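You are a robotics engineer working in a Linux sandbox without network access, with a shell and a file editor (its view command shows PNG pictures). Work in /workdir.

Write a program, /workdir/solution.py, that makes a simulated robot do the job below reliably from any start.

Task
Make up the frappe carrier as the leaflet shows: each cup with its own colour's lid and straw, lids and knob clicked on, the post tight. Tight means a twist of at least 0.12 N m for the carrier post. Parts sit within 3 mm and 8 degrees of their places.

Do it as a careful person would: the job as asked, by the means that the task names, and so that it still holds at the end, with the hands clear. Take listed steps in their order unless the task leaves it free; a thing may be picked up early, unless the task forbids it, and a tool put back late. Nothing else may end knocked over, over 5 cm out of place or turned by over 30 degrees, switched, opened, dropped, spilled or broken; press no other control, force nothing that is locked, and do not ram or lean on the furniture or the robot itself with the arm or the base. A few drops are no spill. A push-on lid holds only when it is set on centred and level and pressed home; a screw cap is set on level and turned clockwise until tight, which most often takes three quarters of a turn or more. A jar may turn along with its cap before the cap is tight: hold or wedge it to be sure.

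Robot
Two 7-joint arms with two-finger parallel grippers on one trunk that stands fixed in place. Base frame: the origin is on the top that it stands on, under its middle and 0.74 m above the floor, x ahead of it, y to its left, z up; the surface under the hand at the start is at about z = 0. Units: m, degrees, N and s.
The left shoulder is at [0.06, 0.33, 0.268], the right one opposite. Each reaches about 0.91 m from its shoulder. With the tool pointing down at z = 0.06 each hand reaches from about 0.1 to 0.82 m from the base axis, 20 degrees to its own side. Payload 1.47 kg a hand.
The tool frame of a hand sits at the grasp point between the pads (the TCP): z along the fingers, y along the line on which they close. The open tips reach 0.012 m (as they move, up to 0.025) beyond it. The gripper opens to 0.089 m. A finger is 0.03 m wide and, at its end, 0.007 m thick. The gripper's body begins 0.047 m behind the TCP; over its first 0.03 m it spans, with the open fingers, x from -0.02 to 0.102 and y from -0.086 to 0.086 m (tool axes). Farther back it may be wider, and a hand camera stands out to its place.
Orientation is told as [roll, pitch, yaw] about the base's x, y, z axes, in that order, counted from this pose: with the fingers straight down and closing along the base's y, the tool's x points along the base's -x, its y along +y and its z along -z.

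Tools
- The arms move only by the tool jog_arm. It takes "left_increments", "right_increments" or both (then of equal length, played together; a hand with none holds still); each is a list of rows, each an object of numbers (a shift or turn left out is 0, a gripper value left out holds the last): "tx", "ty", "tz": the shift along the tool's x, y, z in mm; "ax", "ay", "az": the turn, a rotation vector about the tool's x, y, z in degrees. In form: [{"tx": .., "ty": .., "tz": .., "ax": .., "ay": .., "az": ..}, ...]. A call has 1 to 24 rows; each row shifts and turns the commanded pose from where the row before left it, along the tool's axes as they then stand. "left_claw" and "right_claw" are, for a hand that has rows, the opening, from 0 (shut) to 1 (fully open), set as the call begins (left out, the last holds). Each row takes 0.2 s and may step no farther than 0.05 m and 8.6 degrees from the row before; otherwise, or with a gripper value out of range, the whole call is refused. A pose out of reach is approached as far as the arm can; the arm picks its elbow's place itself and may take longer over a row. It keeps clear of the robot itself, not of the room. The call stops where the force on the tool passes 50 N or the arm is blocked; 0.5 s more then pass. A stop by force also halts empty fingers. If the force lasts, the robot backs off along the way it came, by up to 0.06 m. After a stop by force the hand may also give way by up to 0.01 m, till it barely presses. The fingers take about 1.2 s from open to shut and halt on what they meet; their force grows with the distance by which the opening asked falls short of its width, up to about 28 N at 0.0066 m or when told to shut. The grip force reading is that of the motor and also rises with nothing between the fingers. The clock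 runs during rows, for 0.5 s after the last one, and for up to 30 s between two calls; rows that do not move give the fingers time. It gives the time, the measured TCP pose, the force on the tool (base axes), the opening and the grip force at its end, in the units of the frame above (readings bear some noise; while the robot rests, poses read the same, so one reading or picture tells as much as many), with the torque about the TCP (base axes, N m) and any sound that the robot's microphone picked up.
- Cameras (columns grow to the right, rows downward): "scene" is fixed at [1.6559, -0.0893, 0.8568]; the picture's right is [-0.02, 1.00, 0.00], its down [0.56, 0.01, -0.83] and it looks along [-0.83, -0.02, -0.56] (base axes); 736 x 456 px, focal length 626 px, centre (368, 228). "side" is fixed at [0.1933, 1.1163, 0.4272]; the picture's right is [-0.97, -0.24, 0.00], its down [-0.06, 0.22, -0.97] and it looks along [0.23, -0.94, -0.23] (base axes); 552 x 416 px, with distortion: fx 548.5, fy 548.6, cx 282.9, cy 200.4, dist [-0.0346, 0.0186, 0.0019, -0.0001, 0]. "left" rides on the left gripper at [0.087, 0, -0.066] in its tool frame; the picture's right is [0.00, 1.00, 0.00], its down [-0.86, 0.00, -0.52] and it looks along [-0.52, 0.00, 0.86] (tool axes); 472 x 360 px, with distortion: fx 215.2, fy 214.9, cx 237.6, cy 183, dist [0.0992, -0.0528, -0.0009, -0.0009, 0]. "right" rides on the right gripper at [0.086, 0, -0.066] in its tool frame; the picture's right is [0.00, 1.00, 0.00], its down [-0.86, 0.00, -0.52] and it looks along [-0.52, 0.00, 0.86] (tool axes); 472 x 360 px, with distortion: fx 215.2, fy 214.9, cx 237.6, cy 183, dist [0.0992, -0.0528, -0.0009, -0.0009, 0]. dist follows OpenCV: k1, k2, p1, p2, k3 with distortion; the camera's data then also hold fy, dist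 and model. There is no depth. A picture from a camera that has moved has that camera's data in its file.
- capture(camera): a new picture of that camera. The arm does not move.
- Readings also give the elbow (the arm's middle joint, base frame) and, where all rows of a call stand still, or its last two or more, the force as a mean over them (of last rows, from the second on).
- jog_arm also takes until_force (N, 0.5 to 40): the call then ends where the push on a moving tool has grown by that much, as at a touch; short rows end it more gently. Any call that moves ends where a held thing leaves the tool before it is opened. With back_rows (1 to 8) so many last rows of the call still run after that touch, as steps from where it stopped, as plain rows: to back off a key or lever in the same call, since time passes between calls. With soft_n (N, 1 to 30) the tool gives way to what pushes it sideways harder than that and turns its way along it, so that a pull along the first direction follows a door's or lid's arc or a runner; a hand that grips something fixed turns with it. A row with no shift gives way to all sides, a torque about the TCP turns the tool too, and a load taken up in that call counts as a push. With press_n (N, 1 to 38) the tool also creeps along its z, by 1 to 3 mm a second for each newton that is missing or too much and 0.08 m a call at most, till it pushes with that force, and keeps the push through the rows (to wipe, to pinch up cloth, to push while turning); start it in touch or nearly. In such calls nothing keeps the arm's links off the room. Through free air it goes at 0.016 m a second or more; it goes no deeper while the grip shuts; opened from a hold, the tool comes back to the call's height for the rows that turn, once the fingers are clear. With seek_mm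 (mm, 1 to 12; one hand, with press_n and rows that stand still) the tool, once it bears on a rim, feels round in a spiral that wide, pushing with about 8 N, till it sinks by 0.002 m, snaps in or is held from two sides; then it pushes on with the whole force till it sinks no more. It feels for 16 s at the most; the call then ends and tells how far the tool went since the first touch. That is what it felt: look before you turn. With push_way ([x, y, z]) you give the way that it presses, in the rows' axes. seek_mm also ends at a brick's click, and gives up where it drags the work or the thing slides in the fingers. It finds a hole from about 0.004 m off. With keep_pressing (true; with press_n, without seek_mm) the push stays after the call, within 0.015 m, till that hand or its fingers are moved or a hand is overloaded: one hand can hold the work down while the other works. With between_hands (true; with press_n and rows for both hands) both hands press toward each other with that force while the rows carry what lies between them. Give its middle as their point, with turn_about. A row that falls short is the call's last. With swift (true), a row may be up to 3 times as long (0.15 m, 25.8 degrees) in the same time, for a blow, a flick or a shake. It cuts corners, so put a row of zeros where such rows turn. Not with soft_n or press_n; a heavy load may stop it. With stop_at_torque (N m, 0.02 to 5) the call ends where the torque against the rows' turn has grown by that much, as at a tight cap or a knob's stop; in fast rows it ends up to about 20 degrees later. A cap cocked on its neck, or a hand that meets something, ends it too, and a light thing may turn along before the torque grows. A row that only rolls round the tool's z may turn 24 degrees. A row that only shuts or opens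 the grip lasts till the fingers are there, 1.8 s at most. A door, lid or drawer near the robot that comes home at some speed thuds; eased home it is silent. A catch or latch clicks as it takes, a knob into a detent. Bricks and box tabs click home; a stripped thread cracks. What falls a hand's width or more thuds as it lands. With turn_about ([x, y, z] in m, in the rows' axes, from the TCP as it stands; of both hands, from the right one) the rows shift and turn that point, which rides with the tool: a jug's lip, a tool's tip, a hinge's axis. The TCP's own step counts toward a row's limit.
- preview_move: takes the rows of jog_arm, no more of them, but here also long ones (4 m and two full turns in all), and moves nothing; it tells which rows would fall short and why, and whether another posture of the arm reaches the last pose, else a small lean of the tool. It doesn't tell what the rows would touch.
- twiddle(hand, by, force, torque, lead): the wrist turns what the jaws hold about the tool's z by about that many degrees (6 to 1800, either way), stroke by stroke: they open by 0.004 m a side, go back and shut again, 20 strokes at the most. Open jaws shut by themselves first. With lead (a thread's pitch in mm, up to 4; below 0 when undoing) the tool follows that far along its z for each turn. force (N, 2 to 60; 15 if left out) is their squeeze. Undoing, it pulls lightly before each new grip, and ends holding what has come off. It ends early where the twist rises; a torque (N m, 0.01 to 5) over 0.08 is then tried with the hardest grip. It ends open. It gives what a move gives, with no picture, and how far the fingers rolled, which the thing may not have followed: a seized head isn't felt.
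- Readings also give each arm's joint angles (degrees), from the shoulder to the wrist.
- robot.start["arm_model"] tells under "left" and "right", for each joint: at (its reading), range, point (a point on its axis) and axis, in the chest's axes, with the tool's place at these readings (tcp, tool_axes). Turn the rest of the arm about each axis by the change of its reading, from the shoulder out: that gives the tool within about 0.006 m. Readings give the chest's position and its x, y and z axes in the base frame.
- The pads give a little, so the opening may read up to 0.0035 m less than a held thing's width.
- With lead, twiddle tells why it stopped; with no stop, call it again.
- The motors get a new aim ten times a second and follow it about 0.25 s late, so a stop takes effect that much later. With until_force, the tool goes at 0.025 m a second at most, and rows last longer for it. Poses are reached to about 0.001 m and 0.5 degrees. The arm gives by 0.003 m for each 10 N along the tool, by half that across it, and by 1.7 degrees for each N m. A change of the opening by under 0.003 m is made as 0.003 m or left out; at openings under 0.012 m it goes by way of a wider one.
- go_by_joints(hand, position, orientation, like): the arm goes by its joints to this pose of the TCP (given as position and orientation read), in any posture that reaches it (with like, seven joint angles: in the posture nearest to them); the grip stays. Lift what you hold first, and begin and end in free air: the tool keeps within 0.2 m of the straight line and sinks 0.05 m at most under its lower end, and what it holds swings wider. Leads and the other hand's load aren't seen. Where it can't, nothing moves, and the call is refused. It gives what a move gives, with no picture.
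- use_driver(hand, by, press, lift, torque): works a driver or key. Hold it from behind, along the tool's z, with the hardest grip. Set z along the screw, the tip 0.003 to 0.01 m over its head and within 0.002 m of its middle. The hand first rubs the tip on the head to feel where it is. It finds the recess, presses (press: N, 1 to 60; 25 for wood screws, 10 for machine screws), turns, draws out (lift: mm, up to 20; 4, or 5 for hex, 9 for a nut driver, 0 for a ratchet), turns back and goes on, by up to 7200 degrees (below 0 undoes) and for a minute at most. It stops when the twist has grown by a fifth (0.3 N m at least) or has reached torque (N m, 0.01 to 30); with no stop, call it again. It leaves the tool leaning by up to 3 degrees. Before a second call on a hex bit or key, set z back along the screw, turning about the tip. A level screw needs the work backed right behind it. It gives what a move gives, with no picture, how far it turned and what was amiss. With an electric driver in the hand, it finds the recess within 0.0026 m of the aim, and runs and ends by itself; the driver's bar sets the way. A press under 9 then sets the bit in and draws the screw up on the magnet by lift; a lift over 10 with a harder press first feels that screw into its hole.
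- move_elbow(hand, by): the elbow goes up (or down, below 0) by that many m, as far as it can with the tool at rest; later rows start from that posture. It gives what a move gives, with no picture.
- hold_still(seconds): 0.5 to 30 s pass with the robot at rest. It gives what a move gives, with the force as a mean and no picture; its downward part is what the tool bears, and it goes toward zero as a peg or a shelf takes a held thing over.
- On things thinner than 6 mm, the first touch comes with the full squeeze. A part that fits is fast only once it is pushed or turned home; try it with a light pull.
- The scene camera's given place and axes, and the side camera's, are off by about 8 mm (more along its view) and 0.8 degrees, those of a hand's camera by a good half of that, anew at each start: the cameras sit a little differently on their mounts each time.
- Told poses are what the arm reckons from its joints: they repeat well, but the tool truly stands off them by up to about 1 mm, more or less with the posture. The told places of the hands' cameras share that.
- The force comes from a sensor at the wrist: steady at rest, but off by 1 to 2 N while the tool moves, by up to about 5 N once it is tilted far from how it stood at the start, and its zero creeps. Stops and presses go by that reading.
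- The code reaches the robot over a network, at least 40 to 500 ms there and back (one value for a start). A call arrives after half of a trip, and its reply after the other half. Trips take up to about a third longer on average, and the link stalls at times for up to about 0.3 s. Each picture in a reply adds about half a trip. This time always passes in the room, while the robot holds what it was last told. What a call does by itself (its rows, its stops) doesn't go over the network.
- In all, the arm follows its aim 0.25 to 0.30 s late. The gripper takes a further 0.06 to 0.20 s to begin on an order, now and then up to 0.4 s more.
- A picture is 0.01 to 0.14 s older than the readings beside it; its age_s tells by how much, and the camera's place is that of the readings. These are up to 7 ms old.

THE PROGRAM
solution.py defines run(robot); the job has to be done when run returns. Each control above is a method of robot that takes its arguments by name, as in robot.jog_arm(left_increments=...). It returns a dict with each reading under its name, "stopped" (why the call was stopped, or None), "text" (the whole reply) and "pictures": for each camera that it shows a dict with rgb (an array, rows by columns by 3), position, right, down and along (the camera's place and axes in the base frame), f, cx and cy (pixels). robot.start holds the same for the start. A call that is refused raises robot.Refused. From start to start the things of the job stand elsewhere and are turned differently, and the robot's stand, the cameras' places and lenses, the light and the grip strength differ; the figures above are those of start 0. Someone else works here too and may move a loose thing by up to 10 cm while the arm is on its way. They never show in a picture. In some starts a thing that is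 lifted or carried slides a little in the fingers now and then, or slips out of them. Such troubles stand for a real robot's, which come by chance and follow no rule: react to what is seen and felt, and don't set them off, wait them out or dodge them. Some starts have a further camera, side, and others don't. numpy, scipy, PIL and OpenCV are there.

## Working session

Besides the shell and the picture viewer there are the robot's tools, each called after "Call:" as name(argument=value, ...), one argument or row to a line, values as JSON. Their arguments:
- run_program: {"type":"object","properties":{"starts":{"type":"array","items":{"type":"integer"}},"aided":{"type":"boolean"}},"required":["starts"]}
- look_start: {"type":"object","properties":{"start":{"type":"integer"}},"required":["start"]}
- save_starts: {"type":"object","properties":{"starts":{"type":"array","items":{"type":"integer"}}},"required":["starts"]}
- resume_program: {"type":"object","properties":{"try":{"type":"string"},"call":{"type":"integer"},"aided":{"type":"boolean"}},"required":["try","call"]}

Start 0 reads:
clock: 0.0
left_position: [0.383, 0.0802, 0.2946]
left_orientation: [0.0, 0.1, 0.0]
left_contact_force: [0.0, 0.0, 0.0]
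left_ft_torque: [0.0, 0.0, 0.0]
left_finger_gap: 0.0887
left_gripper_force: 0.1
left_joint angles: [47.9, -13.8, -9.2, 120.2, -2.2, 73.4, -140.4]
left_elbow: [0.0529, 0.35, 0.5651]
right_position: [0.4907, -0.3998, 0.2714]
right_orientation: [0.0, 0.0, 0.0]
right_contact_force: [0.0, 0.0, 0.0]
right_ft_torque: [0.0, 0.0, 0.0]
right_finger_gap: 0.0887
right_gripper_force: 0.1
right_joint angles: [90.5, -58.9, -67.0, 113.6, -52.4, 95.8, -147.4]
right_elbow: [0.1109, -0.5699, 0.437]
chest position: [0.0001, -0.0, 0.2681]
chest axes: [[1.0, 0.0002, 0.0], [-0.0002, 1.0, 0.0], [0.0, 0.0, 1.0]]
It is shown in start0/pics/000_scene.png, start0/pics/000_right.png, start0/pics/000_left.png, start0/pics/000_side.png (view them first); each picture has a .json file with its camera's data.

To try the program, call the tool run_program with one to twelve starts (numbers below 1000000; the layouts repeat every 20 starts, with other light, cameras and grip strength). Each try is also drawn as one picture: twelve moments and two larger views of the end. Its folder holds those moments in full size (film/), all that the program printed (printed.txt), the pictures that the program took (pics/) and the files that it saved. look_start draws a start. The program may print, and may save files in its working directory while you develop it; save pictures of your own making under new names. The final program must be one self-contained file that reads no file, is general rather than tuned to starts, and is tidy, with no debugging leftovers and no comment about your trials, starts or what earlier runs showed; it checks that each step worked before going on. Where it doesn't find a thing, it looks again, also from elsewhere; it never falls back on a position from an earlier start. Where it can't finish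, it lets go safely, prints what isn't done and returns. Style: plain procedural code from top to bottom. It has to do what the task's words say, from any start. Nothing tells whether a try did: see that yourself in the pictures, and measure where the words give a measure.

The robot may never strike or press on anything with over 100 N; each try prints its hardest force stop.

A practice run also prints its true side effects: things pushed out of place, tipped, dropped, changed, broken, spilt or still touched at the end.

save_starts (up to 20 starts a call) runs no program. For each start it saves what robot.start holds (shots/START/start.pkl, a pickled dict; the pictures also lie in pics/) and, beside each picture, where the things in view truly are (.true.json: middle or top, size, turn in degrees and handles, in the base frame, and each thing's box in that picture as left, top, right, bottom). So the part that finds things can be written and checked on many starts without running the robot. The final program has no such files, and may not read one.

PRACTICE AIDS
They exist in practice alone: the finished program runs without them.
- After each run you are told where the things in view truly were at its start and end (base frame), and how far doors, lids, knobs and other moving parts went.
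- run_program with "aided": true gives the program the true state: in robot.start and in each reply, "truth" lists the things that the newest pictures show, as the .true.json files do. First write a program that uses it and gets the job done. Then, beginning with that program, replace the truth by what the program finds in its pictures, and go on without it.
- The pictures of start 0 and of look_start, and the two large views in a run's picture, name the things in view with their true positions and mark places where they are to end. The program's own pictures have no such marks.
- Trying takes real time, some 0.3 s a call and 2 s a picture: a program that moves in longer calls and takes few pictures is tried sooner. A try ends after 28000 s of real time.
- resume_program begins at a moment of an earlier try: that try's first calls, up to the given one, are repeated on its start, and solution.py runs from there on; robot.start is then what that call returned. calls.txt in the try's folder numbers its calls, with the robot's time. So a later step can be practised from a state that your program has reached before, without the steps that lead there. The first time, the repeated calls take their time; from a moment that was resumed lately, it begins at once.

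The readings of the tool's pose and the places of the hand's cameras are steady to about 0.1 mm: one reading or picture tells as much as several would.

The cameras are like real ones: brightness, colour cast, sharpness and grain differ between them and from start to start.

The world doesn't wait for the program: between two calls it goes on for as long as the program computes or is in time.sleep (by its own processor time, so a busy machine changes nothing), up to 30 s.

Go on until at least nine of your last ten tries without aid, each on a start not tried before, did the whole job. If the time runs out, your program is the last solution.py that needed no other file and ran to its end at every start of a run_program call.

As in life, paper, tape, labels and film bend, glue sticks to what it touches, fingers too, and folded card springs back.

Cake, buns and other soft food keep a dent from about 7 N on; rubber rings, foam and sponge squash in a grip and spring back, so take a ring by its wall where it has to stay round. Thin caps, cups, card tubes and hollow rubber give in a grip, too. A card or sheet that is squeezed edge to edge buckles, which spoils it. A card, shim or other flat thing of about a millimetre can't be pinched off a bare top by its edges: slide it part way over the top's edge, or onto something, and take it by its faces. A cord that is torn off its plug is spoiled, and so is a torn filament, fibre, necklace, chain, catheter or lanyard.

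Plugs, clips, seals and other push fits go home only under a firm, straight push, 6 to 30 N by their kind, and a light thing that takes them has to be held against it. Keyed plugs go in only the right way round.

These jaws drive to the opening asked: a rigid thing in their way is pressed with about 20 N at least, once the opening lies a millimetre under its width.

```bash
cd /workdir; ls -laR . | head -60; cat start0/pics/*.json
```

```text
.:
total 16
drwxr-xr-x  4 agent agent 4096 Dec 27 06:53 .
drwxr-xr-x 22 root  root  4096 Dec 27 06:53 ..
drwxr-xr-x  2 agent agent 4096 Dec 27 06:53 pics
drwxr-xr-x  3 agent agent 4096 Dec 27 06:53 start0

./pics:
total 8
drwxr-xr-x 2 agent agent 4096 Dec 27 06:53 .
drwxr-xr-x 4 agent agent 4096 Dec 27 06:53 ..

./start0:
total 12
drwxr-xr-x 3 agent agent 4096 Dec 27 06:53 .
drwxr-xr-x 4 agent agent 4096 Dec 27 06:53 ..
drwxr-xr-x 2 agent agent 4096 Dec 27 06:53 pics

./start0/pics:
total 1424
drwxr-xr-x 2 agent agent   4096 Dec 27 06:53 .
drwxr-xr-x 3 agent agent   4096 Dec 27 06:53 ..
-rw-r--r-- 1 agent agent    276 Jan  1  1970 000_left.json
-rw-r--r-- 1 agent agent 287686 Jan  1  1970 000_left.png
-rw-r--r-- 1 agent agent    275 Jan  1  1970 000_right.json
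-rw-r--r-- 1 agent agent 248854 Jan  1  1970 000_right.png
-rw-r--r-- 1 agent agent    198 Jan  1  1970 000_scene.json
-rw-r--r-- 1 agent agent 564952 Jan  1  1970 000_scene.png
-rw-r--r-- 1 agent agent    278 Jan  1  1970 000_side.json
-rw-r--r-- 1 agent agent 327380 Jan  1  1970 000_side.png
{"position": [0.2964, 0.0792, 0.3606], "right": [0.0012, 1.0, 0.0001], "down": [0.8564, -0.0011, 0.5165], "along": [0.5165, -0.0006, -0.8564], "f": 215.2, "cx": 237.6, "cy": 183.0, "fy": 214.9, "dist": [0.0992, -0.0528, -0.0009, -0.0009, 0], "model": "radial", "age_s": 0.106}{"position": [0.4036, -0.3993, 0.3375], "right": [0.0004, 1.0, 0.001], "down": [0.8556, -0.0009, 0.5175], "along": [0.5175, 0.0007, -0.8556], "f": 215.2, "cx": 237.6, "cy": 183.0, "fy": 214.9, "dist": [0.0992, -0.0528, -0.0009, -0.0009, 0], "model": "radial", "age_s": 0.103}{"position": [1.6559, -0.0893, 0.8568], "right": [-0.019, 0.9998, 0.0], "down": [0.5583, 0.0106, -0.8295], "along": [-0.8294, -0.0158, -0.5584], "f": 626.4, "cx": 368.0, "cy": 228.0, "age_s": 0.101}{"position": [0.1933, 1.1163, 0.4272], "right": [-0.9707, -0.2401, 0.0], "down": [-0.0556, 0.2249, -0.9728], "along": [0.2336, -0.9443, -0.2316], "f": 548.5, "cx": 282.9, "cy": 200.4, "fy": 548.6, "dist": [-0.0346, 0.0186, 0.0019, -0.0001, 0], "model": "radial", "age_s": 0.105}
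```

View /workdir/start0/pics/000_scene.png

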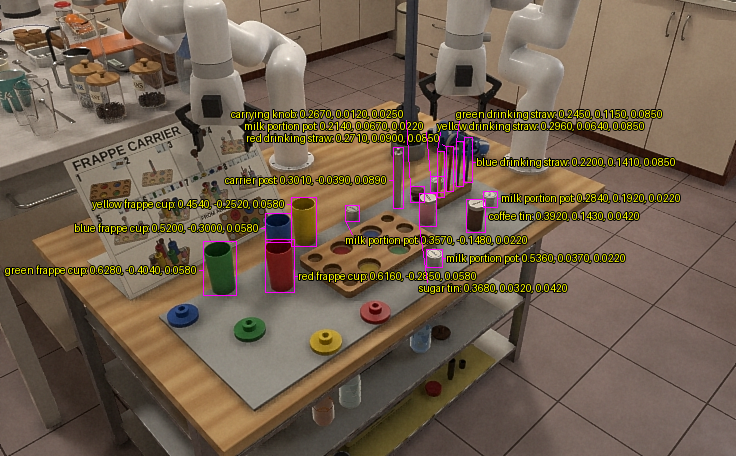

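View /workdir/start0/pics/000_right.png

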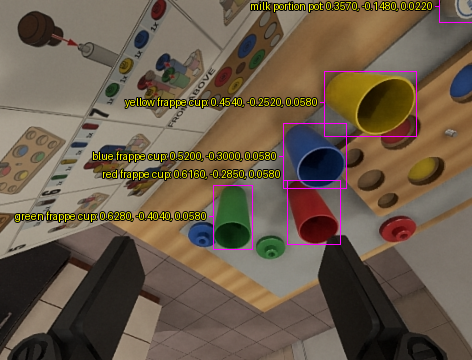

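View /workdir/start0/pics/000_left.png

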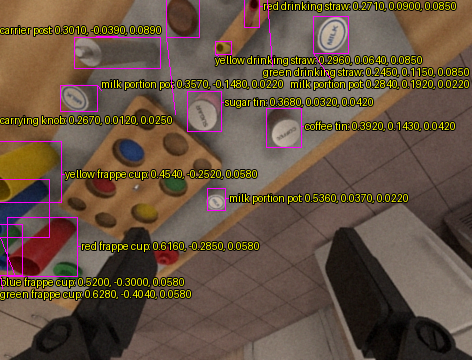

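View /workdir/start0/pics/000_side.png

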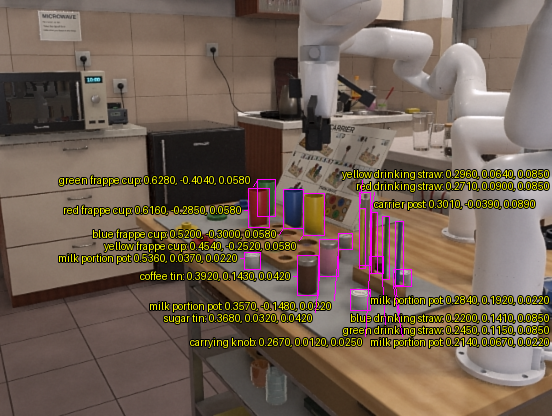

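Call:
save_starts(
  starts=[0,1,2,3,4,5,6,7,8,9,10,11,12,13,14,15,16,17,18,19],
)

```text
shots/0: start.pkl, pics/000_scene.true.json, pics/000_right.true.json, pics/000_left.true.json, pics/000_side.true.json
shots/1: start.pkl, pics/000_scene.true.json, pics/000_right.true.json, pics/000_left.true.json, pics/000_side.true.json
shots/2: start.pkl, pics/000_scene.true.json, pics/000_right.true.json, pics/000_left.true.json, pics/000_side.true.json
shots/3: start.pkl, pics/000_scene.true.json, pics/000_right.true.json, pics/000_left.true.json, pics/000_side.true.json
shots/4: start.pkl, pics/000_scene.true.json, pics/000_right.true.json, pics/000_left.true.json, pics/000_side.true.json
shots/5: start.pkl, pics/000_scene.true.json, pics/000_right.true.json, pics/000_left.true.json, pics/000_side.true.json
shots/6: start.pkl, pics/000_scene.true.json, pics/000_right.true.json, pics/000_left.true.json, pics/000_side.true.json
shots/7: start.pkl, pics/000_scene.true.json, pics/000_right.true.json, pics/000_left.true.json, pics/000_side.true.json
shots/8: start.pkl, pics/000_scene.true.json, pics/000_right.true.json, pics/000_left.true.json, pics/000_side.true.json
shots/9: start.pkl, pics/000_scene.true.json, pics/000_right.true.json, pics/000_left.true.json, pics/000_side.true.json
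shots/10: start.pkl, pics/000_scene.true.json, pics/000_right.true.json, pics/000_left.true.json, pics/000_side.true.json
shots/11: start.pkl, pics/000_scene.true.json, pics/000_right.true.json, pics/000_left.true.json, pics/000_side.true.json
shots/12: start.pkl, pics/000_scene.true.json, pics/000_right.true.json, pics/000_left.true.json, pics/000_side.true.json
shots/13: start.pkl, pics/000_scene.true.json, pics/000_right.true.json, pics/000_left.true.json, pics/000_side.true.json
shots/14: start.pkl, pics/000_scene.true.json, pics/000_right.true.json, pics/000_left.true.json, pics/000_side.true.json
shots/15: start.pkl, pics/000_scene.true.json, pics/000_right.true.json, pics/000_left.true.json, pics/000_side.true.json
shots/16: start.pkl, pics/000_scene.true.json, pics/000_right.true.json, pics/000_left.true.json, pics/000_side.true.json
shots/17: start.pkl, pics/000_scene.true.json, pics/000_right.true.json, pics/000_left.true.json, pics/000_side.true.json
shots/18: start.pkl, pics/000_scene.true.json, pics/000_right.true.json, pics/000_left.true.json, pics/000_side.true.json
shots/19: start.pkl, pics/000_scene.true.json, pics/000_right.true.json, pics/000_left.true.json, pics/000_side.true.json
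```

```bash
cd /workdir; nproc; free -g; python3 -c "import cv2, numpy, scipy, sys; print(cv2.__version__, numpy.__version__, scipy.__version__, sys.version)"; pip list 2>/dev/null
```

```text
2
               total        used        free      shared  buff/cache   available
Mem:               3           0           3           0           0           3
Swap:              0           0           0
4.12.0 2.3.5 1.16.1 3.13.15 (main, Aug  5 2026, 12:25:43) [GCC 15.3.0]
```

```bash
cd /workdir; ls -R shots/0; cat shots/0/pics/000_scene.true.json; python3 -c "
import pickle
d=pickle.load(open('shots/0/start.pkl','rb'))
for k,v in d.items():
    if k=='pictures':
        for c,p in v.items(): print(c,{a:(b if a!='rgb' else b.shape) for a,b in p.items()})
    else: print(k,':',v)
"
```

```text
shots/0:
pics
start.pkl

shots/0/pics:
000_left.json
000_left.png
000_left.true.json
000_right.json
000_right.png
000_right.true.json
000_scene.json
000_scene.png
000_scene.true.json
000_side.json
000_side.png
000_side.true.json
{"time_s": 0.0, "things": [{"name": "red frappe cup", "centre": [0.616, -0.285, 0.058], "size": [0.055, 0.055, 0.1], "yaw": -110.0, "tilt": 0, "foot_top_z": [0.008, 0.108], "box": [265, 239, 294, 292]}, {"name": "red drinking straw", "centre": [0.271, 0.09, 0.085], "size": [0.008, 0.008, 0.15], "yaw": 135.0, "tilt": 0, "foot_top_z": [0.01, 0.16], "box": [446, 146, 453, 191]}, {"name": "blue frappe cup", "centre": [0.52, -0.3, 0.058], "size": [0.055, 0.055, 0.1], "yaw": 133.0, "tilt": 0, "foot_top_z": [0.008, 0.108], "box": [265, 213, 291, 242]}, {"name": "blue drinking straw", "centre": [0.22, 0.141, 0.085], "size": [0.008, 0.008, 0.15], "yaw": 135.0, "tilt": 0, "foot_top_z": [0.01, 0.16], "box": [464, 137, 472, 182]}, {"name": "yellow frappe cup", "centre":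 [0.454, -0.252, 0.058], "size": [0.055, 0.055, 0.1], "yaw": -169.0, "tilt": 0, "foot_top_z": [0.008, 0.108], "box": [291, 197, 316, 246]}, {"name": "yellow drinking straw", "centre": [0.296, 0.064, 0.085], "size": [0.008, 0.008, 0.15], "yaw": 135.0, "tilt": 0, "foot_top_z": [0.01, 0.16], "box": [437, 151, 444, 197]}, {"name": "green frappe cup", "centre": [0.628, -0.404, 0.058], "size": [0.055, 0.055, 0.1], "yaw": -20.0, "tilt": 0, "foot_top_z": [0.008, 0.108], "box": [203, 241, 236, 295]}, {"name": "green drinking straw", "centre": [0.245, 0.115, 0.085], "size": [0.008, 0.008, 0.15], "yaw": 135.0, "tilt": 0, "foot_top_z": [0.01, 0.16], "box": [456, 141, 463, 186]}, {"name": "milk portion pot", "centre": [0.357, -0.148, 0.022], "size": [0.035, 0.035, 0.028], "yaw": -130.0, "tilt": 0, "foot_top_z": [0.008, 0.036], "box": [345, 205, 359, 221]}, {"name": "milk portion pot", "centre": [0.536, 0.037, 0.022], "size": [0.035, 0.035, 0.028], "yaw": 30.0, "tilt": 0, "foot_top_z": [0.008, 0.036], "box": [426, 249, 442, 267]}, {"name": "milk portion pot", "centre": [0.284, 0.192, 0.022], "size": [0.035, 0.035, 0.028], "yaw": 168.0, "tilt": 0, "foot_top_z": [0.008, 0.036], "box": [483, 191, 497, 207]}, {"name": "milk portion pot", "centre": [0.214, 0.067, 0.022], "size": [0.035, 0.035, 0.028], "yaw": 115.0, "tilt": 0, "foot_top_z": [0.008, 0.036], "box": [430, 176, 444, 192]}, {"name": "coffee tin", "centre": [0.392, 0.143, 0.042], "size": [0.039, 0.039, 0.068], "yaw": -57.0, "tilt": 0, "foot_top_z": [0.008, 0.076], "box": [466, 199, 485, 232]}, {"name": "sugar tin", "centre": [0.368, 0.032, 0.042], "size": [0.039, 0.039, 0.068], "yaw": -162.0, "tilt": 0, "foot_top_z": [0.008, 0.076], "box": [419, 193, 436, 226]}, {"name": "carrier post", "centre": [0.301, -0.039, 0.089], "size": [0.02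, 0.02, 0.162], "yaw": 135.0, "tilt": 0, "foot_top_z": [0.008, 0.17], "box": [393, 147, 403, 208]}, {"name": "carrying knob", "centre": [0.267, 0.012, 0.025], "size": [0.036, 0.036, 0.033], "yaw": -108.0, "tilt": 0, "foot_top_z": [0.008, 0.041], "box": [410, 186, 424, 202]}]}stopped : None
text : clock: 0.0
left_position: [0.383, 0.0802, 0.2946]
left_orientation: [0.0, 0.1, 0.0]
left_contact_force: [0.0, 0.0, 0.0]
left_ft_torque: [0.0, 0.0, 0.0]
left_finger_gap: 0.0887
left_gripper_force: 0.1
left_joint angles: [47.9, -13.8, -9.2, 120.2, -2.2, 73.4, -140.4]
left_elbow: [0.0529, 0.35, 0.5651]
right_position: [0.4907, -0.3998, 0.2714]
right_orientation: [0.0, 0.0, 0.0]
right_contact_force: [0.0, 0.0, 0.0]
right_ft_torque: [0.0, 0.0, 0.0]
right_finger_gap: 0.0887
right_gripper_force: 0.1
right_joint angles: [90.5, -58.9, -67.0, 113.6, -52.4, 95.8, -147.4]
right_elbow: [0.1109, -0.5699, 0.437]
chest position: [0.0001, -0.0, 0.2681]
chest axes: [[1.0, 0.0002, 0.0], [-0.0002, 1.0, 0.0], [0.0, 0.0, 1.0]]
clock : 0.0
left_position : [0.383, 0.0802, 0.2946]
left_orientation : [0.0, 0.1, 0.0]
left_contact_force : [0.0, 0.0, 0.0]
left_ft_torque : [0.0, 0.0, 0.0]
left_finger_gap : 0.0887
left_gripper_force : 0.1
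left_joint angles : [47.9, -13.8, -9.2, 120.2, -2.2, 73.4, -140.4]
left_elbow : [0.0529, 0.35, 0.5651]
right_position : [0.4907, -0.3998, 0.2714]
right_orientation : [0.0, 0.0, 0.0]
right_contact_force : [0.0, 0.0, 0.0]
right_ft_torque : [0.0, 0.0, 0.0]
right_finger_gap : 0.0887
right_gripper_force : 0.1
right_joint angles : [90.5, -58.9, -67.0, 113.6, -52.4, 95.8, -147.4]
right_elbow : [0.1109, -0.5699, 0.437]
chest position : [0.0001, -0.0, 0.2681]
chest axes : [[1.0, 0.0002, 0.0], [-0.0002, 1.0, 0.0], [0.0, 0.0, 1.0]]
scene {'position': array([ 1.6559, -0.0893,  0.8568]), 'right': array([-0.019 ,  0.9998,  0.    ]), 'down': array([ 0.5583,  0.0106, -0.8295]), 'along': array([-0.8294, -0.0158, -0.5584]), 'f': 626.4, 'cx': 368.0, 'cy': 228.0, 'age_s': 0.101, 'rgb': (456, 736, 3)}
right {'position': array([ 0.4036, -0.3993,  0.3375]), 'right': array([4.e-04, 1.e+00, 1.e-03]), 'down': array([ 0.8556, -0.0009,  0.5175]), 'along': array([ 5.175e-01,  7.000e-04, -8.556e-01]), 'f': 215.2, 'cx': 237.6, 'cy': 183.0, 'fy': 214.9, 'dist': array([ 0.0992, -0.0528, -0.0009, -0.0009,  0.    ]), 'model': 'radial', 'age_s': 0.103, 'rgb': (360, 472, 3)}
left {'position': array([0.2964, 0.0792, 0.3606]), 'right': array([1.2e-03, 1.0e+00, 1.0e-04]), 'down': array([ 0.8564, -0.0011,  0.5165]), 'along': array([ 5.165e-01, -6.000e-04, -8.564e-01]), 'f': 215.2, 'cx': 237.6, 'cy': 183.0, 'fy': 214.9, 'dist': array([ 0.0992, -0.0528, -0.0009, -0.0009,  0.    ]), 'model': 'radial', 'age_s': 0.106, 'rgb': (360, 472, 3)}
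side {'position': array([0.1933, 1.1163, 0.4272]), 'right': array([-0.9707, -0.2401,  0.    ]), 'down': array([-0.0556,  0.2249, -0.9728]), 'along': array([ 0.2336, -0.9443, -0.2316]), 'f': 548.5, 'cx': 282.9, 'cy': 200.4, 'fy': 548.6, 'dist': array([-0.0346,  0.0186,  0.0019, -0.0001,  0.    ]), 'model': 'radial', 'age_s': 0.105, 'rgb': (416, 552, 3)}
arm_model : {'left': {'at': [47.91, -13.78, -9.15, 120.22, -2.19, 73.45, -140.41], 'range': [[-175.0, 175.0], [-116.0, 118.0], [-175.0, 175.0], [-3.0, 181.0], [-175.0, 175.0], [-95.0, 178.0], [-175.0, 175.0]], 'point': [[0.06, 0.33, 0.0], [0.06, 0.33, 0.0], [0.0132, 0.3818, 0.2846], [0.0532, 0.35, 0.2969], [0.3248, 0.1288, 0.2733], [0.3248, 0.1288, 0.2733], [0.3832, 0.0802, 0.1763]], 'axis': [[0.0, 0.0, -1.0], [0.7421, 0.6703, 0.0], [0.1596, -0.1768, -0.9712], [0.6291, 0.7764, -0.0379], [-0.7377, 0.6117, 0.2857], [0.638, 0.77, -0.0013], [0.0015, 0.0004, 1.0]], 'slides': [False, False, False, False, False, False, False], 'tcp': [0.383, 0.0802, 0.0265], 'tool_axes': [[-1.0, 0.0009, 0.0015], [0.0009, 1.0, -0.0004], [-0.0015, -0.0004, -1.0]]}, 'right': {'at': [90.54, -58.94, -66.98, 113.6, -52.39, 95.76, -147.41], 'range': [[-175.0, 175.0], [-116.0, 118.0], [-175.0, 175.0], [-3.0, 181.0], [-175.0, 175.0], [-95.0, 178.0], [-175.0, 175.0]], 'point': [[0.06, -0.33, 0.0], [0.06, -0.33, 0.0], [0.0623, -0.581, 0.1512], [0.1106, -0.5699, 0.1688], [0.4268, -0.4408, 0.2503], [0.4268, -0.4408, 0.2503], [0.4908, -0.3998, 0.1533]], 'axis': [[0.0, 0.0, 1.0], [-1.0, -0.0094, 0.0], [0.008, -0.8566, 0.516], [-0.3955, 0.4712, 0.7884], [0.8384, 0.5357, 0.1005], [-0.5385, 0.8427, 0.0003], [0.0, 0.0003, -1.0]], 'slides': [False, False, False, False, False, False, False], 'tcp': [0.4908, -0.3997, 0.0035], 'tool_axes': [[-1.0, 0.0002, 0.0], [0.0002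, 1.0, 0.0003], [0.0, 0.0003, -1.0]]}}
```

```bash
cd /workdir; mkdir -p tmp; python3 -c "
import cv2, numpy as np
for g in range(0,20,4):
    ims=[cv2.imread(f'shots/{i}/pics/000_scene.png') for i in range(g,g+4)]
    for i,im in enumerate(ims): cv2.putText(im,str(g+i),(5,25),0,1,(0,255,255),2); print(g+i, im.shape)
    H=max(i.shape[0] for i in ims);W=max(i.shape[1] for i in ims)
    ims=[cv2.copyMakeBorder(i,0,H-i.shape[0],0,W-i.shape[1],0) for i in ims]
    cv2.imwrite(f'tmp/scenes{g}.png',np.vstack([np.hstack(ims[:2]),np.hstack(ims[2:])]))
im=cv2.imread('shots/0/pics/000_scene.png')
cv2.imwrite('tmp/z.png',cv2.resize(im[110:400,50:530],None,fx=3,fy=3,interpolation=cv2.INTER_CUBIC))
"
```

```text
0 (456, 736, 3)
1 (456, 736, 3)
2 (456, 736, 3)
3 (456, 736, 3)
4 (456, 736, 3)
5 (456, 736, 3)
6 (456, 736, 3)
7 (456, 736, 3)
8 (456, 736, 3)
9 (456, 736, 3)
10 (456, 736, 3)
11 (456, 736, 3)
12 (456, 736, 3)
13 (456, 736, 3)
14 (456, 736, 3)
15 (456, 736, 3)
16 (456, 736, 3)
17 (456, 736, 3)
18 (456, 736, 3)
19 (456, 736, 3)
```

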